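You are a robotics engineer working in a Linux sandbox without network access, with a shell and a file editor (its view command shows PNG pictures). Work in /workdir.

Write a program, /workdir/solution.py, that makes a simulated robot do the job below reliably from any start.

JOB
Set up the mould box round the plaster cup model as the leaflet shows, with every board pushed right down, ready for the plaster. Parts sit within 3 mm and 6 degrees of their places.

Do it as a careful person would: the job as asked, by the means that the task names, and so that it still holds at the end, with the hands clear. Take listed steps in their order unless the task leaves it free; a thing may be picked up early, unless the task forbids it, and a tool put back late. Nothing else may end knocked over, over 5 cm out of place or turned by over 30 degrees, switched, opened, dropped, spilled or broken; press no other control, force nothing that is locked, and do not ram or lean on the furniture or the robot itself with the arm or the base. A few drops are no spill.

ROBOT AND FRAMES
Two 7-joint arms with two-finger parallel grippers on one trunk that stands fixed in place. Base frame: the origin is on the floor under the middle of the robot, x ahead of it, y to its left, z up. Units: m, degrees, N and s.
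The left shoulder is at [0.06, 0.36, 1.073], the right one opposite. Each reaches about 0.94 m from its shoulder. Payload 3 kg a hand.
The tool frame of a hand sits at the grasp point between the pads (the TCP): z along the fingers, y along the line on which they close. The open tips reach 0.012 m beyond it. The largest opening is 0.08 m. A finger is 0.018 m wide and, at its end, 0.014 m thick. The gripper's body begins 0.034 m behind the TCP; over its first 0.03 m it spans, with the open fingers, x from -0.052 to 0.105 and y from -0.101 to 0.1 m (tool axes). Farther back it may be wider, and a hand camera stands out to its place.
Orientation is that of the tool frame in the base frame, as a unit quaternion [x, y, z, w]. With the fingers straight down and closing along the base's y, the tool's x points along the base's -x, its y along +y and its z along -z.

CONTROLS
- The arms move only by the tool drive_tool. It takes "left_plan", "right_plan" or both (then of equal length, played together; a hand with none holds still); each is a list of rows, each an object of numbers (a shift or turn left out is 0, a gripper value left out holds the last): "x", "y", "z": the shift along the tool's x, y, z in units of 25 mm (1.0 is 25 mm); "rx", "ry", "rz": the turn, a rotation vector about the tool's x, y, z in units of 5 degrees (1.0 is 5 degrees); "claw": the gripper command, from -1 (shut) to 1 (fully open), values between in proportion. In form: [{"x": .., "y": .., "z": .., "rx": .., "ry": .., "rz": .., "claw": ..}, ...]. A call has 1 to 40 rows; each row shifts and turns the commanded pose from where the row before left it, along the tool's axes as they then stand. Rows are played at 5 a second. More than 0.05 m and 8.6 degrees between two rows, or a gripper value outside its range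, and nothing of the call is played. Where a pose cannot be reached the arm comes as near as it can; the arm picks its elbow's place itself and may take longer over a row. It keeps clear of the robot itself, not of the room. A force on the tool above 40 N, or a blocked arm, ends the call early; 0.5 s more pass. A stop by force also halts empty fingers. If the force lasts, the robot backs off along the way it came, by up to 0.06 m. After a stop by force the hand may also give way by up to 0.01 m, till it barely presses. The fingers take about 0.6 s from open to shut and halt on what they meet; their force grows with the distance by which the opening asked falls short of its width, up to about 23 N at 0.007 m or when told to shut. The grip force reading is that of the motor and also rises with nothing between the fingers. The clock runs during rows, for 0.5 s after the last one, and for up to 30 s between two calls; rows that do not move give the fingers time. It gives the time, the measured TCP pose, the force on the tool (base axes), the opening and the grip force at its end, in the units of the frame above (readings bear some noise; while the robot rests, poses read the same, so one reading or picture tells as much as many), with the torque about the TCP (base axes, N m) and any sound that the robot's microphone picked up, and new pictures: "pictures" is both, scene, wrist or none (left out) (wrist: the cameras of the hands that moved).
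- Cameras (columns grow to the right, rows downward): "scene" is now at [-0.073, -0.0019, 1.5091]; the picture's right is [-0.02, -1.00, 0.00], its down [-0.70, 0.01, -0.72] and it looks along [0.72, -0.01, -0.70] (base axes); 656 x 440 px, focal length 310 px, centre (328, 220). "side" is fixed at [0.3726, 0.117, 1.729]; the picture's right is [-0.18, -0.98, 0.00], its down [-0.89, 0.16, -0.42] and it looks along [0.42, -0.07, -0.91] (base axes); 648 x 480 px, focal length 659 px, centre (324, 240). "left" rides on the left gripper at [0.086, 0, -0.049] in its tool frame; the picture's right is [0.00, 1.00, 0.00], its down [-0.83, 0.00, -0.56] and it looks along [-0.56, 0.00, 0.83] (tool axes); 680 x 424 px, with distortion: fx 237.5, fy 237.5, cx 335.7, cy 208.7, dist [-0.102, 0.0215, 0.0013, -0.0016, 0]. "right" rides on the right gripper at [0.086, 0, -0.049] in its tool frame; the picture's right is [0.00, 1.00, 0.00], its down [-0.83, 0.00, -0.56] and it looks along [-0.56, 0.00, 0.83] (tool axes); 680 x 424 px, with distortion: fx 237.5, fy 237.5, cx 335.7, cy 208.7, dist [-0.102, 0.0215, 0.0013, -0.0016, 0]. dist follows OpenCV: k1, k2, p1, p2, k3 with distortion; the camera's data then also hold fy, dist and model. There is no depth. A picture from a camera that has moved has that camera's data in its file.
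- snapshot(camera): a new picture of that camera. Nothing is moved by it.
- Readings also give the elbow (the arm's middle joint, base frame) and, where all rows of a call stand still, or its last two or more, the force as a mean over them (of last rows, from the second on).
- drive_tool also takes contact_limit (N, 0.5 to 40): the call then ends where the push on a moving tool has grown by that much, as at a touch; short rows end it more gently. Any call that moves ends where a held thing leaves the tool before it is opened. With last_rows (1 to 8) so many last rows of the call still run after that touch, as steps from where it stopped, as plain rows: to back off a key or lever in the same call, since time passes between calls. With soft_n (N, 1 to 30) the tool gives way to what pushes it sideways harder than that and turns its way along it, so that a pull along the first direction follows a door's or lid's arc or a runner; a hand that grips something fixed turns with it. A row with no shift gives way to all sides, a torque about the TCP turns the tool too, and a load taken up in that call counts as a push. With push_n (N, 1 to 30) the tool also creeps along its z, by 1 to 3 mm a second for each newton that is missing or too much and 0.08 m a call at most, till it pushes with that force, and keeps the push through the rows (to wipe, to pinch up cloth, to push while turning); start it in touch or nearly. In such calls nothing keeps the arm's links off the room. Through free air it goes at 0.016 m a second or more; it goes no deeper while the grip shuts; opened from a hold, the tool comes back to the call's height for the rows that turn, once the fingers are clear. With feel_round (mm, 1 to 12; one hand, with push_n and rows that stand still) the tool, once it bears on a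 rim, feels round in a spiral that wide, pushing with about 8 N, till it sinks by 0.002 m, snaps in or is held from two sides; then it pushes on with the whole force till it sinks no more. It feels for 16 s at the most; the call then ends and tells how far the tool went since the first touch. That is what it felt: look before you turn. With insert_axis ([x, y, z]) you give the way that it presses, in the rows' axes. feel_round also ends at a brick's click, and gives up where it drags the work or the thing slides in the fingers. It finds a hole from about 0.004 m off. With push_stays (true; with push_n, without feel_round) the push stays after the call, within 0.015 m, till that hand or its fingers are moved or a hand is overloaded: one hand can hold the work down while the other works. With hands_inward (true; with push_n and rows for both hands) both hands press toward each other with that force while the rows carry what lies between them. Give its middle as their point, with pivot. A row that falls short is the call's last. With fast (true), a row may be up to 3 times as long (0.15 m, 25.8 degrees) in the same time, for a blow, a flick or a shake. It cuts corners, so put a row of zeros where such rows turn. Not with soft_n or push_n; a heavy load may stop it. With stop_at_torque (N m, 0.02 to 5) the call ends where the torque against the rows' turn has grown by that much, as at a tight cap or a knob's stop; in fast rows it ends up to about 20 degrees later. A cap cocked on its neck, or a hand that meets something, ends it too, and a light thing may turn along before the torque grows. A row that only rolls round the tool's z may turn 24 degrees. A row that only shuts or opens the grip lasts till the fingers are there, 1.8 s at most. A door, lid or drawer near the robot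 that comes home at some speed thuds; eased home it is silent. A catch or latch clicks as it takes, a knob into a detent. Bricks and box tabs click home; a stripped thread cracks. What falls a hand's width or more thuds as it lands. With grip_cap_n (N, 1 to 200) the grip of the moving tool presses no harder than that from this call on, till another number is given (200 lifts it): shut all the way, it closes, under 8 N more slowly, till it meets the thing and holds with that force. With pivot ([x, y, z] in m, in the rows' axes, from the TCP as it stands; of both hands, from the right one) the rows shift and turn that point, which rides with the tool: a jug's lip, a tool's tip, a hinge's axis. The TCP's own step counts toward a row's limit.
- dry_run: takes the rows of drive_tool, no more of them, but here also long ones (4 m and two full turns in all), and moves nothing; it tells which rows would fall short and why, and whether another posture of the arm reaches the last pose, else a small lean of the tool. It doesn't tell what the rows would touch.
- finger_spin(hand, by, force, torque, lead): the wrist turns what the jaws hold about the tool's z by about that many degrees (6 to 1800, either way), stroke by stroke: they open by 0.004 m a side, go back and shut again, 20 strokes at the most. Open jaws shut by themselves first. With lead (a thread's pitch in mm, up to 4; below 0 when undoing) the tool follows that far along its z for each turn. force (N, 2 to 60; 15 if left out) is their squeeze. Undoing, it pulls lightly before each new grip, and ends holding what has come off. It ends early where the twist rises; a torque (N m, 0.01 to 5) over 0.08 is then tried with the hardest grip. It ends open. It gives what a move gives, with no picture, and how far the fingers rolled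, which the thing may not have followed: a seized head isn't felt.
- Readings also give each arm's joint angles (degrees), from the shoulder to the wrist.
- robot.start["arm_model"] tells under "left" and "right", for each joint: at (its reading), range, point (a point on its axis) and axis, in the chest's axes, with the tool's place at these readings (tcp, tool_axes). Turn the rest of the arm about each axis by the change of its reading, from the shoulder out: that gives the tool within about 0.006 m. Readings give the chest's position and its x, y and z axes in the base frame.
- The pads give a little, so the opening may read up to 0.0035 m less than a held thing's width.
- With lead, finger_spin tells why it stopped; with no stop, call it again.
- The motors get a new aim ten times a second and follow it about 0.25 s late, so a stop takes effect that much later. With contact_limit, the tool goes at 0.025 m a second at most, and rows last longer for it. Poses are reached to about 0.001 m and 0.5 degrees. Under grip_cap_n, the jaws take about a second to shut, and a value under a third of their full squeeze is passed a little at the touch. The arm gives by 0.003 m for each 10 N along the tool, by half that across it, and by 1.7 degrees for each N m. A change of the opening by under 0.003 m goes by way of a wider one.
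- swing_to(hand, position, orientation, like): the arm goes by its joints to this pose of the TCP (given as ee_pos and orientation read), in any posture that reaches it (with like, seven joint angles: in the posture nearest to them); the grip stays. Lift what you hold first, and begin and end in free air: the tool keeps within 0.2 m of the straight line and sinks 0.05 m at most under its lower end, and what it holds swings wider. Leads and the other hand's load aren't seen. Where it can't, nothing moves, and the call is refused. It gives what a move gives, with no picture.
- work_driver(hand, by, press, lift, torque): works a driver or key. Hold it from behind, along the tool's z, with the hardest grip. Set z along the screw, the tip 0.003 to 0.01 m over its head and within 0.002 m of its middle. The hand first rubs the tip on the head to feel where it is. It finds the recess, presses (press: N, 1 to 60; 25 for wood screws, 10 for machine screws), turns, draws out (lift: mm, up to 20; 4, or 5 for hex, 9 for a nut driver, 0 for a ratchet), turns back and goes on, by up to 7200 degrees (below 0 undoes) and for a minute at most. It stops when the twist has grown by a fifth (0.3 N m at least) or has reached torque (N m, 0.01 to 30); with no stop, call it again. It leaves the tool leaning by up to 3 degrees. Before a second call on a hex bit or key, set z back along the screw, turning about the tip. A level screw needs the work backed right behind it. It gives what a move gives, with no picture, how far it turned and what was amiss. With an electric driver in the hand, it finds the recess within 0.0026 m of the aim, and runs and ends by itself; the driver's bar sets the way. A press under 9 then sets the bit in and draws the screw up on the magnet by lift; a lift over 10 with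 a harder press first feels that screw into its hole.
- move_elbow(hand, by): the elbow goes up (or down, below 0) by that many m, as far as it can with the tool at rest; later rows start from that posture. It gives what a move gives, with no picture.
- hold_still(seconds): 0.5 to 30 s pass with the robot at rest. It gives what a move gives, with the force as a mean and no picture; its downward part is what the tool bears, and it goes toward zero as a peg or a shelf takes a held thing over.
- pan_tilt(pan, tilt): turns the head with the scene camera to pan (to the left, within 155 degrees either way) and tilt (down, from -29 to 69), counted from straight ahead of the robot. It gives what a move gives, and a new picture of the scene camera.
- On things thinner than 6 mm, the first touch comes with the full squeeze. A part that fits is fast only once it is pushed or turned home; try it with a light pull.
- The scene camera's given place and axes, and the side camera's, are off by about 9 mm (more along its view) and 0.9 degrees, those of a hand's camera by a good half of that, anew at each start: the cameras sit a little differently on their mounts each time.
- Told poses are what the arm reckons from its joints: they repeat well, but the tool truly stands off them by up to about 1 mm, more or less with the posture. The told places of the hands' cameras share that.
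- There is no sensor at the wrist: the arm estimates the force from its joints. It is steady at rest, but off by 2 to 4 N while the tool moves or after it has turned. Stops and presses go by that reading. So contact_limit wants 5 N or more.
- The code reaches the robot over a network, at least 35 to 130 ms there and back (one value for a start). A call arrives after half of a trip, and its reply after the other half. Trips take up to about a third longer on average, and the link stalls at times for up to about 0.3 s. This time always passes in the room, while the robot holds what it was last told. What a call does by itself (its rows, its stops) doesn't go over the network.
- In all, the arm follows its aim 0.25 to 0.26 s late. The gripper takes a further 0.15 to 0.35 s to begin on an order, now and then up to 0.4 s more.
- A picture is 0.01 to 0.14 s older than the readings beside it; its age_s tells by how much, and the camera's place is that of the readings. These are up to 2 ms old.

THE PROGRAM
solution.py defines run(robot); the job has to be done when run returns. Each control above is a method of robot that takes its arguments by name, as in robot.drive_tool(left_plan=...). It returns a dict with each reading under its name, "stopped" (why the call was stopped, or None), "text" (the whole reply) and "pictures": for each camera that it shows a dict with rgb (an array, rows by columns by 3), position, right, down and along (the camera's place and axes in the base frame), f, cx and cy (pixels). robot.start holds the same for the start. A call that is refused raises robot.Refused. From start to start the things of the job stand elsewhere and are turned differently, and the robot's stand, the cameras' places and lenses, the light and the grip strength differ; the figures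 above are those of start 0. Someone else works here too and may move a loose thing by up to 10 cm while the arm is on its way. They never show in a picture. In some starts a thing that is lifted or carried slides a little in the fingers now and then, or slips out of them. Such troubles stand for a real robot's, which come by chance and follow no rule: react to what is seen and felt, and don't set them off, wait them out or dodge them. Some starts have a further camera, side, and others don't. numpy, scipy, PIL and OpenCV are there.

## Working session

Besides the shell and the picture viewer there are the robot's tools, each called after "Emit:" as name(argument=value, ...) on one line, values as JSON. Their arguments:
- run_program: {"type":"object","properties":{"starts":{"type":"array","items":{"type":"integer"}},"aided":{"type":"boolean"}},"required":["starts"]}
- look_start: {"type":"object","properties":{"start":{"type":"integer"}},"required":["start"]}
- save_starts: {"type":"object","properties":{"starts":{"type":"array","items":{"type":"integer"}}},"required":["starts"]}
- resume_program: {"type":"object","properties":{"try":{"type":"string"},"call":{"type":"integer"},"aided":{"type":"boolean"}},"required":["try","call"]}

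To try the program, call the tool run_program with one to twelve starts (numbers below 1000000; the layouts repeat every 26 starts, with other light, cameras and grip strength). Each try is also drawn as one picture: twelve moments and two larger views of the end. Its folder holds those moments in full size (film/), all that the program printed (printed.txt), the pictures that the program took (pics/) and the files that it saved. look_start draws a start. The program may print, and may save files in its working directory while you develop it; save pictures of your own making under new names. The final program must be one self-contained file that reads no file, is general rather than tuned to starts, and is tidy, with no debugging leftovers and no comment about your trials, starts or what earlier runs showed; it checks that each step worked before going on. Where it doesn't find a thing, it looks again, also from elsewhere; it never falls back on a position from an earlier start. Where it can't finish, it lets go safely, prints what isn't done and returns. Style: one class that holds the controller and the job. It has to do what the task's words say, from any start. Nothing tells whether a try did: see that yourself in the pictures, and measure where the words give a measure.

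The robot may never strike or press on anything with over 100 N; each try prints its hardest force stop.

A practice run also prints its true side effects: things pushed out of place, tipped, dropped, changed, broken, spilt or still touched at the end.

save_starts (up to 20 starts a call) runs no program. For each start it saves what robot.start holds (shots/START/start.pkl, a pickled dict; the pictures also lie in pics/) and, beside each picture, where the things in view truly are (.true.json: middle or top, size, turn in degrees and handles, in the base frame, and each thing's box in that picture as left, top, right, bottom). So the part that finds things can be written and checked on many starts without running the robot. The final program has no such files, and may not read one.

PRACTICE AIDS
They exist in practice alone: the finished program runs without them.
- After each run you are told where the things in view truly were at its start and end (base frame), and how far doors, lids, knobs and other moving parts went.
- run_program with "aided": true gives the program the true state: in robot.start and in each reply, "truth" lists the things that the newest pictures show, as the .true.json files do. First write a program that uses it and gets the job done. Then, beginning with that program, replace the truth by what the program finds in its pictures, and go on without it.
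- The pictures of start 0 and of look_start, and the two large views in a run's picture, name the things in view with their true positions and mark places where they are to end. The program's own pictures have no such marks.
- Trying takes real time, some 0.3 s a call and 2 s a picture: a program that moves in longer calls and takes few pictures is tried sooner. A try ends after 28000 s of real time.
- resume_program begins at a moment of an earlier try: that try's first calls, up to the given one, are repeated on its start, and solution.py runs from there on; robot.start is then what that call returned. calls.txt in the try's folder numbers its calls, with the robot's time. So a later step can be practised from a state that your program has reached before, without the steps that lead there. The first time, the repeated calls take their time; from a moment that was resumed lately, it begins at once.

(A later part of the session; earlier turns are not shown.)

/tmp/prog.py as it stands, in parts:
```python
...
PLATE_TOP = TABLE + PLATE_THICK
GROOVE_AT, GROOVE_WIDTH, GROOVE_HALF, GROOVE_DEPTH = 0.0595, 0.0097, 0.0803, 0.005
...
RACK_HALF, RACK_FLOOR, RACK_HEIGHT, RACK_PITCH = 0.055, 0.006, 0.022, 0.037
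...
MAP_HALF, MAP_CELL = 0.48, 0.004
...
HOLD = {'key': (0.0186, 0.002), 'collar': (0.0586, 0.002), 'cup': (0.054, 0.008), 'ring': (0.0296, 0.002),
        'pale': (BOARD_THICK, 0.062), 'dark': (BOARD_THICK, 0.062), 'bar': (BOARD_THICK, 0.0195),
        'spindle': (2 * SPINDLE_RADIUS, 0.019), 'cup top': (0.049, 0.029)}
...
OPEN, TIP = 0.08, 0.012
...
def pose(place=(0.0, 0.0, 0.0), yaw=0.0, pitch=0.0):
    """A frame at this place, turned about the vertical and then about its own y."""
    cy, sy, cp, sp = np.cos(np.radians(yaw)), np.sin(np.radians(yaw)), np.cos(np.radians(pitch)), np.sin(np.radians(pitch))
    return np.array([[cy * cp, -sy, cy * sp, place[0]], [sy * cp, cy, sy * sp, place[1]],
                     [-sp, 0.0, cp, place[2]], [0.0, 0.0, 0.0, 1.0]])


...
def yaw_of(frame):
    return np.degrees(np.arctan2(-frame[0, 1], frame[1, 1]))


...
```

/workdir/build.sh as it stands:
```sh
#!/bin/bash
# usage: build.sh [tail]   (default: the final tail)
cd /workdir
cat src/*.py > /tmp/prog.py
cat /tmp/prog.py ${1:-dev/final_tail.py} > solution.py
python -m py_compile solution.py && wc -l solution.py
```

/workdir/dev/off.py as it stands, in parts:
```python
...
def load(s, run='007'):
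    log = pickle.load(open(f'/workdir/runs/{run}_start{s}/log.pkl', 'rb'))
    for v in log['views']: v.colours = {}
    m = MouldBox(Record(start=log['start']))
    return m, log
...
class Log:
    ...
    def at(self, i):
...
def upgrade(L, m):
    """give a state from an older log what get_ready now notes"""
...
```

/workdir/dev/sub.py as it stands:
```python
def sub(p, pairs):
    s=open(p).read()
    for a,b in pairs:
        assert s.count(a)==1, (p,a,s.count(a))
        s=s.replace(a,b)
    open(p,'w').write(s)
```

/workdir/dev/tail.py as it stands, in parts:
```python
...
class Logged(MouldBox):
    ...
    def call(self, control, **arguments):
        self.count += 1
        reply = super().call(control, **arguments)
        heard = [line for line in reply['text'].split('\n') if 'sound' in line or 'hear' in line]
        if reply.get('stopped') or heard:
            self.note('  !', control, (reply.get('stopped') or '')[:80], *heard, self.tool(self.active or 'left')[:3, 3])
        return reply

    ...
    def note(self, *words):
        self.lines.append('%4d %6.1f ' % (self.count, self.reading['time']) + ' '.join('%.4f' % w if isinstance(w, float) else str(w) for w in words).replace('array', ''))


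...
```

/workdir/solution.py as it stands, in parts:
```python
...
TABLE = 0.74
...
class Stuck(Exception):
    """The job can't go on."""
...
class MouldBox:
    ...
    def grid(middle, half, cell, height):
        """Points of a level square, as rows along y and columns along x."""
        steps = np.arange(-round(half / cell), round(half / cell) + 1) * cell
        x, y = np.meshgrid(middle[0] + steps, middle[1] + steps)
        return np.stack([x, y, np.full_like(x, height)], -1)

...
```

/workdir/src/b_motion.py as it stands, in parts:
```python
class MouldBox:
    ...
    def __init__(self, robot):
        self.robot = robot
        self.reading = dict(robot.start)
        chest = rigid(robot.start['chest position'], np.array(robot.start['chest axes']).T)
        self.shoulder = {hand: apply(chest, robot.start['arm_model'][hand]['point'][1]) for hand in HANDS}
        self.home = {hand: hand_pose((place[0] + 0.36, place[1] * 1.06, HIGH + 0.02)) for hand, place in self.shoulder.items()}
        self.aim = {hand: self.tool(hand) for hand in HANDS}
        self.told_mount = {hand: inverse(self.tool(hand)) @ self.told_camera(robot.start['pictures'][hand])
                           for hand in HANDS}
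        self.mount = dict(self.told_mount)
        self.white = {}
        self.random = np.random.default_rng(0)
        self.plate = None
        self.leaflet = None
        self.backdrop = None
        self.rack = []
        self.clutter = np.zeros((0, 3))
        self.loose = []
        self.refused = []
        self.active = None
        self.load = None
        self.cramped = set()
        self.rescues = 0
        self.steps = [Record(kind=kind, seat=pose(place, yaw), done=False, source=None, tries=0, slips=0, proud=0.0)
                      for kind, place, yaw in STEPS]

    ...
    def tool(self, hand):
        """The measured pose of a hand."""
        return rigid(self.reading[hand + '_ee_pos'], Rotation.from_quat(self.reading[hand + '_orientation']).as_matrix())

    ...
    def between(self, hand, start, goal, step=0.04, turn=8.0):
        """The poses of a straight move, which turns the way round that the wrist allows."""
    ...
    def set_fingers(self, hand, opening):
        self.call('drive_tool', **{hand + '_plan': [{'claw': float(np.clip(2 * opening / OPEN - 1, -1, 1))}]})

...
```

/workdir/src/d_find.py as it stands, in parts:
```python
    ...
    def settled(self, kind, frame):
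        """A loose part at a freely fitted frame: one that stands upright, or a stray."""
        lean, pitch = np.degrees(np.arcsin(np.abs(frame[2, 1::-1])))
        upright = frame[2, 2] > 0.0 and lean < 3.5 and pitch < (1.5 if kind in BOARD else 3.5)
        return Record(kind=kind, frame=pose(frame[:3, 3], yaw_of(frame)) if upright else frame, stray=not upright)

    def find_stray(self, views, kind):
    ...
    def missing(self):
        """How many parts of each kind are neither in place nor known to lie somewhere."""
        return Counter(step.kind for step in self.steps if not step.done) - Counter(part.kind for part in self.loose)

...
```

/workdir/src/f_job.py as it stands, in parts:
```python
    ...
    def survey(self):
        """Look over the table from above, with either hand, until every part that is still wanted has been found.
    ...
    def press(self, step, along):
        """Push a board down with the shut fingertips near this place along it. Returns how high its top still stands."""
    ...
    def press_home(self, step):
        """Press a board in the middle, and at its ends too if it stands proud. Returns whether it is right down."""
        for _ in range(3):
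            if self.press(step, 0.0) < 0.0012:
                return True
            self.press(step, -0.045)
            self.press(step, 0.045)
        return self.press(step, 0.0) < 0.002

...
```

```bash
cd /workdir && cat dev/tail.py dev/final_tail.py dev/drop_tail.py dev/sim.py
```

```text
import copy, pickle, time, traceback
np.set_printoptions(precision=4, suppress=True, linewidth=200)


class Logged(MouldBox):
    def __init__(self, robot):
        self.log, self.lines, self.count = [], [], 0
        super().__init__(robot)

    def state(self):
        return copy.deepcopy({k: v for k, v in vars(self).items() if k not in ('robot', 'log', 'lines', 'reading', 'clutter')})

    def call(self, control, **arguments):
        self.count += 1
        reply = super().call(control, **arguments)
        heard = [line for line in reply['text'].split('\n') if 'sound' in line or 'hear' in line]
        if reply.get('stopped') or heard:
            self.note('  !', control, (reply.get('stopped') or '')[:80], *heard, self.tool(self.active or 'left')[:3, 3])
        return reply

    def look(self, camera):
        view = super().look(camera)
        kept = copy.copy(view)
        kept.colours = {}
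        self.log.append(dict(view=kept, call=self.count, state=self.state(), clutter=self.clutter, truth=self.reading.get('truth')))
        self.lines.append('      [view %d call %d]' % (len(self.log) - 1, self.count))
        return view

    def note(self, *words):
        self.lines.append('%4d %6.1f ' % (self.count, self.reading['time']) + ' '.join('%.4f' % w if isinstance(w, float) else str(w) for w in words).replace('array', ''))


def run(robot):
    job = Logged(robot)
    try:
        job.run()
    except Exception:
        print(traceback.format_exc()[-700:])
    pickle.dump(dict(start=dict(robot.start), log=job.log, end=job.state()), open('log.pkl', 'wb'))
    open('notes.txt', 'w').write('\n'.join(job.lines) + '\n')


def run(robot):
    MouldBox(robot).run()


import copy, pickle, time, traceback
np.set_printoptions(precision=4, suppress=True, linewidth=200)


class Logged(MouldBox):
    def __init__(self, robot):
        self.log, self.lines, self.count = [], [], 0
        super().__init__(robot)

    def state(self):
        return copy.deepcopy({k: v for k, v in vars(self).items() if k not in ('robot', 'log', 'lines', 'reading', 'clutter')})

    def call(self, control, **arguments):
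        self.count += 1
        reply = super().call(control, **arguments)
        heard = [line for line in reply['text'].split('\n') if 'sound' in line or 'hear' in line]
        if reply.get('stopped') or heard:
            self.note('  !', control, (reply.get('stopped') or '')[:80], *heard, self.tool(self.active or 'left')[:3, 3])
        return reply

    def look(self, camera):
        view = super().look(camera)
        kept = copy.copy(view)
        kept.colours = {}
        self.log.append(dict(view=kept, call=self.count, state=self.state(), clutter=self.clutter, truth=self.reading.get('truth')))
        self.lines.append('      [view %d call %d]' % (len(self.log) - 1, self.count))
        return view

    def note(self, *words):
        self.lines.append('%4d %6.1f ' % (self.count, self.reading['time']) + ' '.join('%.4f' % w if isinstance(w, float) else str(w) for w in words).replace('array', ''))



class Dropper(Logged):
    armed = False

    def move(self, hand, *goals, **options):
        if self.armed and self.load is not None and len(goals) > 3:
            self.armed = False
            path = []
            for goal in goals:
                path += self.between(hand, path[-1] if path else self.aim[hand], goal, 0.036, 8.0)
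            k = int(self.rng.integers(1, max(2, len(path) - 2)))
            rows = self.rows(self.aim[hand], path)[:k + 3]
            rows[k]['claw'] = float(2 * (HOLD[self.load.kind][0] + 0.004) / OPEN - 1)
            self.call('drive_tool', **{hand + '_plan': rows})
            self.aim[hand] = self.tool(hand)
            self.note('DROPPED', self.load.kind, k, len(path), self.aim[hand][:3, 3])
            self.dropped = True
            return 'dropped'
        return super().move(hand, *goals, **options)

    def holds(self, hand, kind):
        return super().holds(hand, kind)

    def state(self):
        return {k: v for k, v in super().state().items() if k != 'rng'}

    def run(self):
        self.rng = np.random.default_rng(int(abs(self.robot.start['left_ee_pos'][0]) * 1e4 + self.robot.start['pictures']['left']['rgb'].sum()))
        self.get_ready()
        self.steps = self.steps[4:]
        first, drops = int(self.rng.choice([3, 3, 4, 5, 5, 6, 7])), 0
        for n, step in enumerate(self.steps):
            for _ in range(3):
                if not any(p.kind == step.kind for p in self.loose):
                    break
                if n < first:
                    if self.attempt(step):
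                        break
                    self.survey()
                    continue
                plan, part = self.make_room(step)
                if plan is None or not self.pick(plan, part):
                    self.load = None
                    self.survey()
                    continue
                self.armed, self.dropped = True, False
                step.source = self.load.source
                self.put(plan, step)
                self.load = None
                hand = self.active
                self.rise(hand)
                side = np.sign(self.shoulder[hand][1])
                self.note('DROP VIEWS', step.kind, len(self.log))
                for x, y in ((-0.10, 0.17), (-0.27, 0.08), (-0.27, -0.10), (-0.10, -0.19), (-0.02, 0.0)):
                    spot = self.middle + (x, y * side, 0.0)
                    self.view_from(hand, hand_pose((*spot[:2], HIGH - 0.01), 0, -8))
                known = [f[:2, 3] for k, f in self.things() if k == step.kind]
                seen = [t for e in self.log[-5:] for t in e['truth'] if t['name'].startswith(NAMES[step.kind].split()[0])]
                seen = [t for t in seen if all(np.linalg.norm(t['centre'][:2] - p) > 0.008 or t['tilt'] > 3 for p in known)]
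                self.note('LANDED', [(t['centre'], t['yaw'], t['tilt'], t.get('foot_top_z')) for t in seen[:1]], 'source', step.source[:3, 3], 'plate', self.plate[:3, 3])
                if seen and seen[0]['centre'][2] > 0.7:
                    for x, y, yaw in ((-0.04, 0.07, -30), (-0.04, -0.07, 30), (0.03, 0.0, 0)):
                        self.view_from(hand, hand_pose((seen[0]['centre'][0] + x, seen[0]['centre'][1] + y, 0.93), yaw, -8))
                    self.loose.append(Record(kind='key', frame=pose(seen[0]['centre']), stray=True))
                drops += 1
                break
            if drops == 3:
                break


def run(robot):
    job = Dropper(robot)
    try:
        job.run()
    except Exception:
        print(traceback.format_exc()[-700:])
    pickle.dump(dict(start=dict(robot.start), log=job.log, end=job.state()), open('log.pkl', 'wb'))
    open('notes.txt', 'w').write('\n'.join(job.lines) + '\n')
# a stand-in robot for catching plain coding errors: ideal moves, ideal vision
from off import *
import copy, random
class Fake:
    class Refused(Exception): pass
    def __init__(s,start):
        s.start=start; s.T={h:rigid(start[h+'_ee_pos'],Rotation.from_quat(start[h+'_orientation']).as_matrix()) for h in HANDS}; s.o={h:.08 for h in HANDS}; s.t=0; s.width=0; s.n=0
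    def reply(s,stopped=None):
        r=dict(time=s.t,stopped=stopped,text='')
        for h in HANDS:
            r[h+'_ee_pos']=s.T[h][:3,3].copy(); r[h+'_orientation']=Rotation.from_matrix(s.T[h][:3,:3]).as_quat(); r[h+'_opening']=s.o[h]; r[h+'_ft_force']=[0,0,0]
        return r
    def drive_tool(s,left_plan=None,right_plan=None,**k):
        s.n+=1
        for h,plan in (('left',left_plan),('right',right_plan)):
            assert plan is None or 1<=len(plan)<=40
            for row in plan or []:
                sh=np.array([row.get(a,0) for a in 'xyz'])*.025; rv=np.radians(5*np.array([row.get('r'+a,0) for a in 'xyz']))
                assert np.linalg.norm(sh)<=.05 and np.degrees(np.linalg.norm(rv))<=8.6,(sh,rv)
                s.T[h]=s.T[h]@nudge(np.r_[sh,rv]); s.t+=.2
                if 'claw' in row: s.o[h]=max((row['claw']+1)*.04,s.width if len(plan)==1 else 0)
        return s.reply()
class Ideal(MouldBox):
    quiet=False
    def note(s,*w):
        if not s.quiet: print('%6.1f'%s.robot.t,*['%.4f'%x if isinstance(x,float) else x for x in w])
    def look(s,h): return Record(tool=s.tool(h),camera=h)
    def locate(s,views,part): return part.frame
    def fit_held(s,view,start,*a): return (start@pose((.004,0,0)) if random.random()<.05 else start),1.0
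    def follow_plate(s,*a): return True
    def in_place(s,*a): return True
    def get_ready(s): pass
    def survey(s):
        s.rise(s.active); s.note('survey')
        for st in s.steps:
            if not st.done and st.source is not None and not any(gap(p.frame,st.source)<.01 for p in s.loose): s.loose.append(Record(kind=st.kind,frame=st.source,stray=False))
    def grasp(s,hand,kind,goal):
        s.robot.width=HOLD[kind][0]; r=super().grasp(hand,kind,goal); s.robot.width=0; return r
    def move(s,hand,*goals,**o):
        if o.get('contact_limit')==10.0 and random.random()<.2: goals=(raised(goals[-1],.008),)
        return super().move(hand,*goals,**o)
def make(run,start,i=None):
    L=Log(run,start); i=i or next(i for i,e in enumerate(L.log) if e['state']['loose'])
    m,_=L.at(i); r=Fake(L.start); j=Ideal(r)
    for k in ('mount','white','plate','leaflet','clutter','loose','middle'): setattr(j,k,getattr(m,k))
    return j
if __name__=='__main__':
    random.seed(1); j=make(sys.argv[1],sys.argv[2]); t=time.time(); j.run(); print(j.robot.t,j.robot.n,time.time()-t)
```

```bash
cd /workdir && cat dev/off.py dev/t42.py dev/t45.py dev/t48.py dev/vw.py dev/sub.py; ls runs | tr '\n' ' '; ls /tmp/drop*.pkl
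```

```text
import os, sys, pickle, json, glob, time
os.system('cat /workdir/src/*.py > /tmp/prog.py')
sys.path.insert(0, '/tmp')
from prog import *
np.set_printoptions(precision=4, suppress=True, linewidth=160)
STARTS = [0, 1, 4, 8, 11, 12, 14, 18, 20, 21, 22, 24]
def load(s, run='007'):
    log = pickle.load(open(f'/workdir/runs/{run}_start{s}/log.pkl', 'rb'))
    for v in log['views']: v.colours = {}
    m = MouldBox(Record(start=log['start']))
    return m, log
def truth(s):
    out = {}
    for f in glob.glob(f'/workdir/shots/{s%26}/pics/*.true.json'):
        for t in json.load(open(f))['things']:
            out[(t['name'], tuple(t['centre']))] = t
    return [t for t in out.values() if 'foot_top_z' in t]
def draw(m, view, pts, col=(255, 0, 255), img=None, sc=2):
    if img is None: img = cv2.resize(view.rgb, None, fx=sc, fy=sc, interpolation=cv2.INTER_CUBIC)
    for p in m.project(view, pts):
        q = (p + 0.5) * sc - 0.5
        if abs(q).max() < 1e4: cv2.circle(img, (int(round(q[0])), int(round(q[1]))), 1, col, -1)
    return img
def save(name, imgs, cols=2):
    h = max(i.shape[0] for i in imgs); w = max(i.shape[1] for i in imgs)
    W = np.zeros((h * ((len(imgs) + cols - 1) // cols), w * cols, 3), np.uint8)
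    for k, i in enumerate(imgs):
        if i.ndim == 2: i = np.repeat((np.clip(i, 0, 1) * 255).astype(np.uint8)[..., None], 3, 2)
        W[(k // cols) * h:(k // cols) * h + i.shape[0], (k % cols) * w:(k % cols) * w + i.shape[1]] = i
    cv2.imwrite(name, W[..., ::-1])
def loadcal(s):
    m, log = load(s)
    c = pickle.load(open('/workdir/dev/cal.pkl', 'rb'))[s]
    m.mount, m.white, m.plate = c['mount'], c['white'], c['plate']['left']
    return m, log

NAME = {'key': 'mould key', 'collar': 'pouring collar', 'cup': 'plaster cup model', 'ring': 'foot ring', 'pale': 'pale cottle board', 'dark': 'dark cottle board', 'bar': 'bridge bar'}
def true_parts(s):
    return [Record(kind=k, frame=pose((*t['centre'][:2], t['foot_top_z'][0]), t['yaw'] if k in BOARD else 0), seat=None) for k, n in NAME.items() for t in truth(s) if t['name'] == n]
class Log:
    def __init__(self, run, s):
        d = pickle.load(open(f'/workdir/runs/{int(run):03d}_start{s}/log.pkl', 'rb'))
        self.d, self.log, self.start = d, d['log'], d['start']
    def at(self, i):
        import copy
        e = self.log[i]; m = MouldBox(Record(start=self.start))
        vars(m).update(copy.deepcopy(e['state'])); m.clutter = e['clutter']
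        v = copy.copy(e['view']); v.colours = {}
        if v.tool is not None:
            h = v.camera
            m.reading[h + '_ee_pos'] = v.tool[:3, 3]; m.reading[h + '_orientation'] = Rotation.from_matrix(v.tool[:3, :3]).as_quat(); m.reading[h + '_opening'] = v.opening
        return m, v
def label(im, text):
    im = np.ascontiguousarray(im); cv2.putText(im, str(text), (4, 16), cv2.FONT_HERSHEY_SIMPLEX, 0.55, (255, 0, 255), 1, cv2.LINE_AA); return im
def overlay(m, v, kind, frame, solids=(), sc=4, pad=14, reach=2, shapes=None, box=None):
    P = []; im = cv2.resize(v.rgb, None, fx=sc, fy=sc, interpolation=cv2.INTER_CUBIC)
    im = (255 * (im / 255.0) ** 0.7).astype(np.uint8)
    for sh, mat in shapes or [(shape_of(kind, []).edges, shape_of(kind, []).material)]:
        p, tg, o, cr = sh(apply(inverse(frame), m.eye(v))); R = frame[:3, :3].T
        seen, good, px, nrm = m.find_edges(v, (apply(frame, p), tg @ R, o @ R, cr), list(solids), reach, mat)
        mp = m.project(v, apply(frame, p)); P.append(mp[seen])
        for q, col in [(q, (255, 0, 255)) for q in mp[seen]] + [(q, (0, 255, 0)) for q in px[good > 0]]:
            cv2.circle(im, tuple(((q + .5) * sc - .5).round().astype(int).tolist()), 1, col, -1)
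    P = np.vstack(P); lo = np.maximum(P.min(0) - pad, 0).astype(int) * sc; hi = (P.max(0) + pad).astype(int) * sc
    if box: lo, hi = np.array(box[:2]) * sc, np.array(box[2:]) * sc
    return im[lo[1]:hi[1], lo[0]:hi[0]]
def upgrade(L, m):
    """give a state from an older log what get_ready now notes"""
    m.random=np.random.default_rng(0); m.table_map=m.grid(m.middle,MAP_HALF,MAP_CELL,TABLE)
    i=next(j for j,e in enumerate(L.log) if e['state']['loose'])
    f,_=L.at(i); f.table_map=m.table_map
    f.note_surroundings([L.at(j)[1] for j in range(i-5,i)])
    m.rack,m.ground,m.backdrop=f.rack,f.ground,f.backdrop
    return f
from off import *
import re
DROPS=[]
for s in range(128,140):
    for line in open(f'/workdir/runs/011_start{s}/notes.txt'):
        r=re.search(r'DROP VIEWS (\w+) (\d+)',line)
        if r: DROPS.append((s,r[1],int(r[2])))
if __name__=='__main__':
  ims=[]
  for s,k,i in DROPS:
    L=Log(11,s)
    m,v=L.at(i+5)
    c=m.project(v,(v.tool[:3,3]*[1,1,0]+[0.04,-0.07,0.78])[None])[0].astype(int)
    l=int(np.clip(c[0]-190,0,300)); t=int(np.clip(c[1]-150,0,124))
    ims.append(label(v.rgb[t:t+300,l:l+380][::-1,::-1].copy(),f'{s} {k} {i} call {L.log[i]["call"]}'))
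  save('/tmp/m.png',ims,5)
from off import *
from t42 import DROPS
sel=[int(a) for a in sys.argv[1:]] or range(len(DROPS))
for n in sel:
    s,k,i=DROPS[n]
    L=Log(11,s); m,_=L.at(i+4); upgrade(L,m)
    views=[L.at(j)[1] for j in range(i,i+5)]
    m.loose=[p for p in m.loose if not p.stray]
    notes=[]; m.note=lambda *w: notes.append(w)
    m.check_boards(views)
    t=time.time(); m.take_stock(views)
    print(n,s,k,'missing',dict(m.missing()),'%.0fs'%(time.time()-t), [(w[1],w[2][0]) for w in notes if w[0]=='stray fits' and w[2]])
    for p in m.loose:
        c=apply(p.frame,(0,0,BOARD[p.kind][0]/2)) if p.kind in BOARD else p.frame[:3,3]
        T=[t for e in L.log[i:i+5] for t in e['truth'] if t['name']==NAME[p.kind]]
        t=min(T,key=lambda t:np.linalg.norm(t['centre']-c)); err=np.linalg.norm(c-t['centre'])*1000
        if p.stray or err>2.5 or t['tilt']>2: print('    ',p.kind,'stray' if p.stray else 'upright','tilt %.0f/%d err %.0f'%(np.degrees(np.arccos(p.frame[2,2])),t['tilt'],err))
    del m.note
    pickle.dump(vars(m),open(f'/tmp/drop{n}.pkl','wb'))
from off import *
from t42 import DROPS
for n in [int(a) for a in sys.argv[1:]] or range(22):
    if not os.path.exists(f'/tmp/drop{n}.pkl'): continue
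    s,k,i=DROPS[n]
    L=Log(11,s); m,_=L.at(i+4); vars(m).update(pickle.load(open(f'/tmp/drop{n}.pkl','rb')))
    m.loose=[p for p in m.loose if p.kind!='key']
    for p in m.loose:
        if p.stray:
            t=time.time(); plan=m.plan_rescue(p)
            print(n,s,p.kind,'tilt %.0f'%np.degrees(np.arccos(p.frame[2,2])),'%.0fs'%(time.time()-t),plan and '%s cost %.1f open %.3f at %s z %s stand %s up %s'%(plan.hand,plan.cost,plan.opening,plan.held[:3,3].round(3),plan.pick[:3,2].round(2),plan.stand[:2,3].round(2),plan.stance[2,:3].round()))
# usage: vw.py run start cols scale idx[@l,t,r,b]...
from off import *
L = Log(sys.argv[1], sys.argv[2]); ims = []
for a in sys.argv[5:]:
    i, _, box = a.partition('@'); im = L.log[int(i)]['view'].rgb
    if box: l, t, r, b = map(int, box.split(',')); im = im[t:b, l:r]
    sc = float(sys.argv[4]); ims.append(label(cv2.resize(im, None, fx=sc, fy=sc, interpolation=cv2.INTER_CUBIC if sc > 1 else cv2.INTER_AREA), i))
save('/tmp/m.png', ims, int(sys.argv[3]))
def sub(p, pairs):
    s=open(p).read()
    for a,b in pairs:
        assert s.count(a)==1, (p,a,s.count(a))
        s=s.replace(a,b)
    open(p,'w').write(s)
003_start0 004_start8 005_start0 006_start0 007_start0 007_start1 007_start11 007_start12 007_start14 007_start18 007_start20 007_start21 007_start22 007_start24 007_start4 007_start8 008_start0 009_start104 009_start105 009_start106 009_start107 009_start108 009_start109 009_start110 009_start111 009_start112 009_start113 009_start114 009_start115 010_start116 010_start117 010_start118 010_start119 010_start120 010_start121 010_start122 010_start123 010_start124 010_start125 010_start126 010_start127 011_start128 011_start129 011_start130 011_start131 011_start132 011_start133 011_start134 011_start135 011_start136 011_start137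 011_start138 011_start139 /tmp/drop0.pkl
/tmp/drop1.pkl
/tmp/drop10.pkl
/tmp/drop11.pkl
/tmp/drop12.pkl
/tmp/drop13.pkl
/tmp/drop14.pkl
/tmp/drop15.pkl
/tmp/drop16.pkl
/tmp/drop17.pkl
/tmp/drop18.pkl
/tmp/drop19.pkl
/tmp/drop2.pkl
/tmp/drop20.pkl
/tmp/drop21.pkl
/tmp/drop3.pkl
/tmp/drop5.pkl
/tmp/drop6.pkl
/tmp/drop7.pkl
/tmp/drop8.pkl
/tmp/drop9.pkl
```

```bash
cd /workdir/dev && python - <<'E'
from sub import sub
sub('../src/b_motion.py',[("""        self.plate = None
        self.leaflet = None
        self.backdrop = None
""","""        self.plate = self.middle = self.leaflet = None
        self.table_map = self.ground = self.backdrop = None
""")])
sub('../src/f_job.py',[("self.press(step, 0.0) < 0.0012","self.press(step, 0.0) < 0.0016")])
sub('tail.py',[("'reading', 'clutter')","'reading', 'clutter', 'table_map', 'backdrop', 'random', 'rng')"),
 ("""def run(robot):
    job = Logged(robot)
    try:
        job.run()
    except Exception:
        print(traceback.format_exc()[-700:])
    pickle.dump(dict(start=dict(robot.start), log=job.log, end=job.state()), open('log.pkl', 'wb'))
    open('notes.txt', 'w').write('\\n'.join(job.lines) + '\\n')
""","""def logged_run(job, start):
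    try:
        job.run()
    except Exception:
        print(traceback.format_exc()[-700:])
    pickle.dump(dict(start=dict(start), log=job.log, end=job.state(), backdrop=job.backdrop), open('log.pkl', 'wb'))
    open('notes.txt', 'w').write('\\n'.join(job.lines) + '\\n')


def run(robot):
    logged_run(Logged(robot), robot.start)
""")])
sub('off.py',[("""m.clutter = e['clutter']
""","""m.clutter = e['clutter']
        if self.d.get('backdrop') is not None and m.middle is not None:
            m.table_map = m.grid(m.middle, MAP_HALF, MAP_CELL, TABLE); m.backdrop = self.d['backdrop'] if m.ground is not None else None
""")])
sub('sim.py',[("'loose','middle'): setattr(j,k,getattr(m,k))","'loose','middle'): setattr(j,k,getattr(m,k))\n    for p in j.loose: p.stray=False")])
E
cat > mkresume.py <<'E'
# usage: mkresume.py run start view [max_attempts] -> builds solution.py that goes on from that view with a survey; prints the call
from off import *
import base64, zlib
run, s, i = sys.argv[1], sys.argv[2], int(sys.argv[3]); most = int(sys.argv[4]) if len(sys.argv) > 4 else 99
L = Log(run, s); m, _ = L.at(i)
if m.backdrop is None: upgrade(L, m)
m.loose = [p for p in m.loose if not (p.kind == 'key' and getattr(p, 'stray', False))]
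for p in m.loose: p.stray = getattr(p, 'stray', False)
m.load = None
state = {k: v for k, v in vars(m).items() if k not in ('robot', 'reading', 'table_map', 'random', 'count', 'armed', 'dropped')}
start = {k: v for k, v in L.start.items() if k not in ('truth',)}
start['pictures'] = {c: {k: v for k, v in p.items() if k != 'rgb'} for c, p in start['pictures'].items()}
blob = base64.b64encode(zlib.compress(pickle.dumps((start, state)))).decode()
tail = open('tail.py').read() + f'''

class Resumed(Logged):
    tried = 0

    def get_ready(self):
        self.survey()

    def attempt(self, step):
        self.tried += 1
        if self.tried > {most}:
            raise Stuck('enough')
        return super().attempt(step)


def run(robot):
    import base64, zlib
    start, state = pickle.loads(zlib.decompress(base64.b64decode("{blob}")))
    job = Resumed(Record(start=start))
    vars(job).update(state)
    job.robot = robot
    job.reading.update(robot.start)
    job.table_map = job.grid(job.middle, MAP_HALF, MAP_CELL, TABLE)
    logged_run(job, start)
'''
open('/tmp/resume_tail.py', 'w').write(tail)
os.system('/workdir/build.sh /tmp/resume_tail.py')
print('call', L.log[i]['call'])
E
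timeout 500 python sim.py 10 116 | tail -5; python t48.py; python mkresume.py 11 130 38 1; sed -n 110,122p ../runs/011_start130/calls.txt
```

```text
 308.4 plate True [0. 0. 0.] 0.0000
 310.8 PUSH 0 False -0.0030 -0.0030 before [ 0. -0. -0.] [-0. -0.  0.] after [ 0. -0.] [0 0 0]
 316.0 pressed bar 0.0000 0.0000 [0 0 0]
 317.2 verified True
320.59999999999036 249 3.623521566390991
0 128 pale tilt 15 1s left cost 1.2 open 0.028 at [-0.034  0.     0.077] z [-0.08  0.02 -1.  ] stand [0.81 0.18] up [-0.  0.  1.]
0 128 dark tilt 28 1s left cost 1.2 open 0.028 at [0.017 0.    0.077] z [ 0.24 -0.02 -0.97] stand [0.81 0.18] up [-0.  0.  1.]
2 129 dark tilt 8 1s left cost 0.8 open 0.022 at [0.068 0.    0.08 ] z [ 0.06  0.12 -0.99] stand [0.83 0.06] up [-0.  0.  1.]
2 129 pale tilt 15 1s left cost 0.1 open 0.022 at [-0.    0.    0.08] z [-0.25 -0.04 -0.97] stand [0.81 0.1 ] up [-0.  0.  1.]
5 130 dark tilt 8 1s right cost 4.7 open 0.040 at [-0.062  0.     0.072] z [ 0.24  0.78 -0.58] stand [0.74 0.27] up [-0.  0.  1.]
6 131 dark tilt 5 1s left cost 0.1 open 0.022 at [-0.    0.    0.08] z [-0.01 -0.08 -1.  ] stand [0.83 0.2 ] up [-0.  0.  1.]
7 131 dark tilt 7 1s left cost 0.1 open 0.022 at [-0.    0.    0.08] z [-0.02 -0.11 -0.99] stand [0.83 0.2 ] up [-0.  0.  1.]
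8 132 pale tilt 85 2s None
9 132 pale tilt 89 1s right cost 3.8 open 0.040 at [-0.062 -0.     0.072] z [ 0.42 -0.13 -0.9 ] stand [0.68 0.2 ] up [-0.  0.  1.]
9 132 dark tilt 51 1s right cost 2.0 open 0.033 at [-0.051  0.     0.075] z [ 0.24 -0.13 -0.96] stand [ 0.7  -0.18] up [-0.  0.  1.]
9 132 pale tilt 18 1s left cost 0.5 open 0.022 at [-0.034  0.     0.08 ] z [ 0.29 -0.09 -0.95] stand [0.76 0.18] up [-0.  0.  1.]
10 132 pale tilt 89 1s right cost 3.5 open 0.040 at [0.068 0.    0.071] z [ 0.51  0.06 -0.86] stand [0.68 0.2 ] up [-0.  0.  1.]
10 132 dark tilt 91 1s right cost 6.2 open 0.040 at [0.067 0.    0.048] z [ 0.49 -0.07 -0.87] stand [0.63 0.2 ] up [1. 0. 0.]
10 132 pale tilt 18 1s left cost 0.5 open 0.022 at [0.034 0.    0.08 ] z [ 0.29 -0.08 -0.95] stand [0.76 0.18] up [-0.  0.  1.]
10 132 dark tilt 51 1s right cost 2.0 open 0.033 at [-0.051  0.     0.075] z [ 0.24 -0.13 -0.96] stand [0.68 0.2 ] up [-0.  0.  1.]
11 133 dark tilt 113 1s right cost 6.0 open 0.038 at [0.069 0.    0.048] z [ 0.57  0.05 -0.82] stand [ 0.8  -0.03] up [1. 0. 0.]
12 133 dark tilt 115 1s right cost 6.0 open 0.033 at [-0.073  0.     0.034] z [ 0.53  0.36 -0.76] stand [ 0.84 -0.03] up [-1.  0.  0.]
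12 133 dark tilt 12 4s None
13 134 dark tilt 90 1s left cost 2.9 open 0.040 at [0.    0.    0.071] z [ 0.02 -0.49 -0.87] stand [0.71 0.23] up [-0.  0.  1.]
14 134 dark tilt 90 1s left cost 2.9 open 0.040 at [0.    0.    0.071] z [ 0.03 -0.5  -0.87] stand [0.83 0.17] up [-0.  0.  1.]
14 134 bar tilt 90 0s left cost 3.3 open 0.022 at [-0.075  0.     0.012] z [ 0.36  0.02 -0.93] stand [0.72 0.22] up [-1.  0.  0.]
15 135 pale tilt 20 1s left cost 0.8 open 0.028 at [0.    0.    0.077] z [ 0.   -0.01 -1.  ] stand [0.71 0.28] up [-0.  0.  1.]
15 135 dark tilt 90 1s left cost 3.5 open 0.038 at [-0.071  0.     0.064] z [ 0.47  0.02 -0.88] stand [0.69 0.28] up [-0.  0.  1.]
15 135 pale tilt 17 1s left cost 0.1 open 0.022 at [-0.    0.    0.08] z [ 0.29 -0.   -0.96] stand [0.71 0.28] up [-0.  0.  1.]
17 135 pale tilt 20 1s left cost 0.8 open 0.028 at [0.    0.    0.077] z [-0.   -0.01 -1.  ] stand [0.71 0.28] up [-0.  0.  1.]
17 135 bar tilt 92 1s left cost 6.2 open 0.040 at [0.066 0.    0.022] z [ 0.45  0.2  -0.87] stand [0.7  0.28] up [1. 0. 0.]
18 136 dark tilt 20 1s right cost 0.6 open 0.022 at [-0.034  0.     0.08 ] z [-0.04 -0.34 -0.94] stand [0.66 0.21] up [-0.  0.  1.]
19 138 dark tilt 8 1s left cost 1.7 open 0.022 at [-0.076  0.     0.039] z [ 0.72 -0.06 -0.7 ] stand [0.81 0.16] up [-0.  0.  1.]
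20 139 pale tilt 16 1s left cost 0.1 open 0.022 at [0.   0.   0.08] z [ 0.27  0.07 -0.96] stand [0.67 0.27] up [-0.  0.  1.]
20 139 dark tilt 25 1s left cost 0.5 open 0.022 at [0.017 0.    0.08 ] z [-0.36 -0.23 -0.9 ] stand [0.67 0.27] up [-0.  0.  1.]
1867 solution.py
call 117
110 178.4 s drive_tool
111 178.5 s snapshot
112 180.0 s drive_tool
113 181.8 s drive_tool
114 183.6 s drive_tool
115 184.9 s drive_tool
116 186.8 s drive_tool
117 186.9 s snapshot
118 188.9 s drive_tool
119 189.0 s snapshot
120 190.8 s drive_tool
121 190.9 s snapshot
122 192.5 s drive_tool
```

```bash
cd /workdir/dev && python mkresume.py 11 139 56 2
```

```text
1867 solution.py
call 201
```

Emit:
resume_program(try="011_start139", call=201, aided=true)

```text
start 139: the program ran to its end; ended at 900 s after 183 calls; force stops 0; side effects: mb pale1 on the floor; picture: runs/012_start139/film.png
truly, at the start (base frame, m): casting plate middle [0.786, 0.093, 0.769], turned -83.0 degrees; mould key middle [0.815, 0.277, 0.748], turned -72.0 degrees; mould key middle [0.717, 0.246, 0.748], turned -113.0 degrees; mould key middle [0.797, 0.224, 0.748], turned -53.0 degrees; mould key middle [0.876, 0.279, 0.748], turned -65.0 degrees; pouring collar middle [0.648, 0.277, 0.746], turned -80.0 degrees; plaster cup model middle [0.611, 0.104, 0.766], turned -75.0 degrees; foot ring middle [0.624, -0.018, 0.745], turned -63.0 degrees; pale cottle board middle [0.747, -0.105, 0.788], turned -4.0 degrees; dark cottle board middle [0.744, -0.142, 0.788], turned -4.0 degrees; pale cottle board middle [0.742, -0.179, 0.788], turned -4.0 degrees; dark cottle board middle [0.74, -0.216, 0.788], turned -4.0 degrees; bridge bar middle [0.749, -0.069, 0.763], turned -4.0 degrees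; colour pot middle [0.715, 0.392, 0.75], turned -84.0 degrees; brown mailer right inner wall middle [0.697, 0.484, 0.741], turned to 0.0 degrees (shut 90.0, open 0.0); board rack middle [0.744, -0.142, 0.751], turned -94.0 degrees
truly, at the end (base frame, m): casting plate middle [0.655, 0.056, 0.769], turned -76.0 degrees; mould key middle [0.815, 0.277, 0.748], turned -72.0 degrees; mould key middle [0.717, 0.246, 0.748], turned -113.0 degrees; mould key middle [0.797, 0.224, 0.748], turned -53.0 degrees; mould key middle [0.876, 0.279, 0.748], turned -65.0 degrees; pouring collar middle [0.655, 0.056, 0.77], turned -83.0 degrees; plaster cup model middle [0.655, 0.056, 0.802], turned -68.0 degrees; foot ring middle [0.655, 0.056, 0.826], turned -54.0 degrees; pale cottle board middle [0.712, 0.07, 0.801], turned 104.0 degrees; dark cottle board middle [0.744, -0.143, 0.788], turned -4.0 degrees; pale cottle board middle [0.567, -0.086, 0.004], turned 59.0 degrees; dark cottle board middle [0.666, 0.274, 0.782], turned 30.0 degrees; bridge bar middle [0.749, -0.069, 0.763], turned -4.0 degrees; brown mailer right front ear middle [0.616, 0.547, 0.741], turned to -0.0 degrees (shut 90.0, open 0.0); colour pot middle [0.715, 0.392, 0.75], turned -84.0 degrees; brown mailer right inner wall middle [0.697, 0.484, 0.741], turned to 0.0 degrees (shut 90.0, open 0.0)
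truly, parts that move: brown mailer right inner wall turns from 90 (shut) to 0 (open) degrees: 0 at the start, 0 to 0 on the way, 0 at the end; brown mailer right front ear turns from 90 (shut) to 0 (open) degrees: -0 at the start, -0 to -0 on the way, -0 at the end
Not finished: the pale board could not be found. Not in place: pale board, dark board, dark board, bridge bar
```

```bash
cd /workdir; grep -v "^ *\[view" runs/012_start139/notes.txt | grep -v " spot \| racked " | cut -c1-330 | head -70
```

```text
  11  305.5 in place pale [-0.0002 -0.0002] 0.8689 159 1.0
  11  305.5 in place pale [-0.0017 -0.0019] 0.3841 63 0.7032907
  11  305.5 in place pale [ 0.0001 -0.0008] 0.2769 54 0.0
  11  305.5 in place pale [ 0.0013 -0.0017] 0.3059 52 0.060145803
  11  305.5 in place pale [-0.0011 -0.0025] 0.2350 43 0.0056569693
  11  305.5 in place pale [-0.0027  0.0009] 0.2994 47 0.68886733
  11  305.5 free fit 0.4342 [-0.0093 11.8842]
  11  305.5 free fit 0.2875 [2.9084 9.1695]
  11  305.5 stray fits pale [(0.9, 831)]
  11  305.5 stray fits dark [(0.83, 965)]
  11  305.5 survey {} [0.6546 0.0557] [('pale', ([0.5977, 0.0413, 0.7599]), ([ 0.0062, -0.2821,  0.9594])), ('dark', ([ 0.6567, -0.0006,  0.7721]), ([-0.1464, -0.3997,  0.9049]))]
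  11  305.5 RESCUE dark ('left', 0.4749473994649101, np.float64(0.022), ([-0.017,  0.   ,  0.08 ]), ([-0.3575, -0.231 , -0.9049]), ([0.6666, 0.2734, 0.74  ]), ([-0.,  0.,  1.]))
  15  344.9 approached [ 0.0001  0.0001 -0.0003] [ 0.271  -0.0874  0.6267]
  16  346.2 shut 0.0086 [-0.7  1.1 -0.5]
  17  350.7 lifted 0.0086 [ 0.6 -0.7 -1.2]
  22  359.4   ! drive_tool stopped in row 7 (left hand): the force on the tool changed by as much as was as [0.6516 0.2647 0.82  ]
  22  359.4 stood [0.0003 0.0002 0.    ] [-0.162  -0.2807 -0.0178]
  36  374.9 in place pale [-0.      0.0001] 0.8889 144 1.0
  36  374.9 stray fits pale [(0.88, 709)]
  36  374.9 stray fits dark [(0.85, 920)]
  36  374.9 survey {} [0.6551 0.056 ] [('pale', ([0.5987, 0.041 , 0.7599]), ([0.0029, 0.2703, 0.9628]))]
  36  374.9 RESCUE pale ('left', 0.11168722145406598, np.float64(0.022), ([0.  , 0.  , 0.08]), ([ 0.263 ,  0.0624, -0.9628]), ([0.8066, 0.1134, 0.74  ]), ([-0.,  0.,  1.]))
  38  401.1 approached [ 0.0006 -0.0004 -0.0005] [ 0.2848  0.0619 -0.0904]
  39  402.1 shut 0.0086 [-1.6 -0.1  0.1]
  40  404.6   ! drive_tool stopped in row 6 (left hand): the held thing left the tool; the commanded pose i heard: thud [0.5741 0.0359 0.8819]
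  40  404.6 lifted 0.0000 [ 1.1 -0.4  0.1]
  54  421.8 in place pale [-0.      0.0001] 0.9383 152 1.0
  54  421.8 stray fits pale [(0.49, 213)]
  54  421.8 stray fits dark [(0.84, 906)]
  54  421.8 stray fits pale [(0.3, 186)]
  54  421.8 survey {'pale': 1} [0.6549 0.0558] []
  66  465.4 in place pale [0.0001 0.0002] 0.9217 153 1.0
  66  465.4 free fit 0.8602 [0.143  0.1291]
  66  465.4 stray fits pale [(0.33, 535)]
  66  465.4 survey {'pale': 1} [0.6543 0.0558] []
  77  505.9 in place pale [-0. -0.] 0.9444 153 1.0
  77  505.9 free fit 0.8710 [0.159  0.1993]
  77  505.9 stray fits pale [(0.43, 1100)]
  77  505.9 survey {'pale': 1} [0.6539 0.0561] []
  88  545.6 in place pale [0.0001 0.0001] 0.9508 174 1.0
  88  545.6 free fit 0.3912 [-0.8839 12.4414]
  88  545.6 free fit 0.8593 [0.0207 0.1382]
  88  545.6 stray fits pale [(0.52, 318)]
  88  545.6 survey {'pale': 1} [0.6541 0.0555] []
 100  580.8 in place pale [-0.0001  0.0001] 0.8940 135 1.0
 100  580.8 free fit 0.8296 [0.1234 0.0001]
 100  580.8 stray fits pale [(0.23, 245)]
 100  580.8 survey {'pale': 1} [0.6554 0.0557] []
 111  621.5 in place pale [-0.      0.0001] 0.8791 160 1.0
 111  621.5 stray fits pale [(0.41, 721)]
 111  621.5 stray fits dark [(0.82, 2639)]
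 111  621.5 stray fits pale [(0.4, 468)]
 111  621.5 survey {'pale': 1} [0.6556 0.056 ] []
 122  662.2 in place pale [-0.0001  0.0001] 0.9383 152 1.0
 122  662.2 stray fits pale [(0.44, 148)]
 122  662.2 stray fits dark [(0.85, 914)]
 122  662.2 stray fits pale [(0.39, 277)]
 122  662.2 survey {'pale': 1} [0.6555 0.0559] []
 136  704.4 in place pale [0.0001 0.0001] 0.9157 152 1.0
 136  704.4 stray fits pale [(0.45, 472)]
 136  704.4 stray fits dark [(0.86, 1955)]
 136  704.4 stray fits pale [(0.45, 622)]
 136  704.4 survey {'pale': 1} [0.6543 0.0558] []
 147  746.1 in place pale [-0. -0.] 0.9506 154 1.0
 147  746.1 stray fits pale [(0.48, 821)]
 147  746.1 stray fits dark [(0.86, 2633)]
 147  746.1 stray fits pale [(0.49, 918)]
 147  746.1 survey {'pale': 1} [0.6543 0.0562] []
 158  785.9 in place pale [0.0001 0.0001] 0.9016 165 1.0
 158  785.9 free fit 0.8592 [0.2341 0.2267]
```

View /workdir/runs/012_start139/film.png

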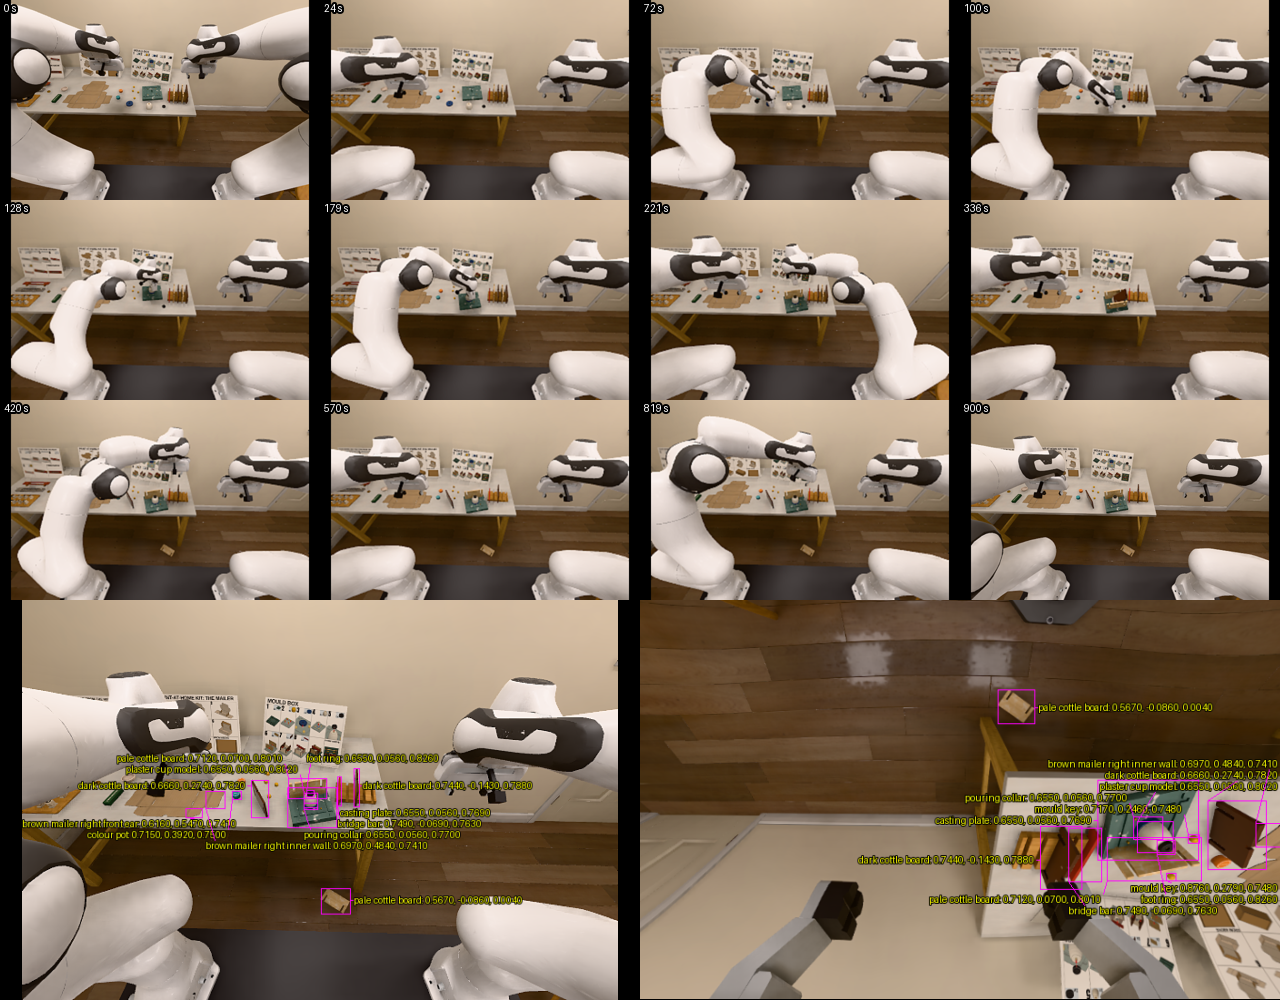

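```bash
cd /workdir && python - <<'E'
import glob,re
for f in sorted(glob.glob('runs/0*/notes.txt')):
    L=[l for l in open(f) if '[view' not in l]
    kind=None;t0=None;z0=None;prevdrop=False
    n=0
    for i,l in enumerate(L):
        if ' grasp ' in l: kind=l.split()[3]; n+=1
        if ' taken ' in l: t0=float(l.split()[1])
        if 'left the tool' in l or 'LOST' in l:
            if any('DROPPED' in x for x in L[i-1:i+3]): continue
            print(f.split('/')[1],n,kind,'dt %.1f'%(float(l.split()[1])-(t0 or 0)),re.sub(r'drive_tool stopped|the held thing left the tool; the commanded pose i','',l.strip())[:150])
E
grep -n "left the tool" -B3 -A3 runs/012_start139/calls.txt | head; grep -c . runs/012_start139/calls.txt
```

```text
009_start107 6 collar dt 2.5 135  191.8   !  in row 3 (left hand): s now the
009_start114 12 dark dt 2.5 316  439.0   !  in row 2 (right hand): s now the
009_start115 14 bar dt 3.5 367  512.3   !  in row 7 (right hand): s now the
010_start116 13 dark dt 2.6 279  434.9   !  in row 1 (right hand): s now the
010_start116 18 bar dt 2.5 417  651.0   !  in row 1 (right hand): s now the
010_start121 14 pale dt 7.7 329  488.7   !  in row 7 (right hand): s now the
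010_start123 8 collar dt 2.3 188  287.4   !  in row 4 (left hand): s now the
010_start123 16 dark dt 2.7 403  625.6   !  in row 2 (right hand): s now the
010_start125 11 ring dt 4.0 225  355.1   !  in row 9 (left hand): s now the
010_start126 16 dark dt 2.4 401  608.0   !  in row 1 (right hand): s now the
011_start135 2 collar dt 3.5 54   97.0   !  in row 7 (left hand):  [0.6914 0.2061 0.8323]
012_start139 0 None dt 404.6 40  404.6   !  in row 6 (left hand):  heard: thud [0.5741 0.0359 0.8819]
384
```

```bash
cd /workdir/dev && python - <<'E'
from sub import sub
sub('../src/d_find.py',[("""        return Record(kind=kind, frame=pose(frame[:3, 3], yaw_of(frame)) if upright else frame, stray=not upright)
""","""        if not upright:
            return Record(kind=kind, frame=frame, stray=True)
        x, y, z = frame[:3, 3]
        floor = min((TABLE, TABLE + RACK_FLOOR, PLATE_TOP - GROOVE_DEPTH, PLATE_TOP), key=lambda level: abs(level - z))
        return Record(kind=kind, frame=pose((x, y, floor if abs(floor - z) < 0.003 else z), yaw_of(frame)), stray=False)
""")])
open('drop_add.py','w').write('''

class Dropper(Logged):
    """Practice only: opens the fingers once, early in the carry of one part."""
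    armed = False
    victim = None

    def move(self, hand, *goals, **options):
        if self.armed and self.load is not None and len(goals) > 3:
            self.armed = False
            path = []
            for goal in goals:
                path += self.between(hand, path[-1] if path else self.aim[hand], goal, 0.036, 8.0)
            k = int(min(self.rng.integers(1, 8), len(path) - 3))
            rows = self.rows(self.aim[hand], path)[:k + 3]
            rows[k]['claw'] = float(2 * (HOLD[self.load.kind][0] + 0.004) / OPEN - 1)
            self.call('drive_tool', **{hand + '_plan': rows})
            self.set_fingers(hand, OPEN)
            self.set_fingers(hand, 0.0)
            self.aim[hand] = self.tool(hand)
            self.note('DROPPED', self.load.kind, k, len(path), self.aim[hand][:3, 3])
            return 'dropped'
        return super().move(hand, *goals, **options)

    def put(self, plan, step):
        if self.victim is None:
            self.rng = np.random.default_rng(int(self.robot.start['pictures']['left']['rgb'].sum()))
            self.victim = int(self.rng.choice([4, 6, 7, 8, 9, 10, 11], p=[.1, .1, .15, .15, .17, .17, .16]))
        if self.victim >= 0 and step is self.steps[self.victim]:
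            self.armed, self.victim = True, -1
        return super().put(plan, step)

    def survey(self):
        views = super().survey()
        self.fruitless = (getattr(self, 'fruitless', 0) + 1) * bool(self.missing())
        if self.fruitless == 2:
            raise Stuck('gave up the search early')
        return views


def run(robot):
    logged_run(Dropper(robot), robot.start)
''')
E
cat tail.py drop_add.py > drop_tail.py; cd .. && ./build.sh dev/drop_tail.py
```

```text
1889 solution.py
```

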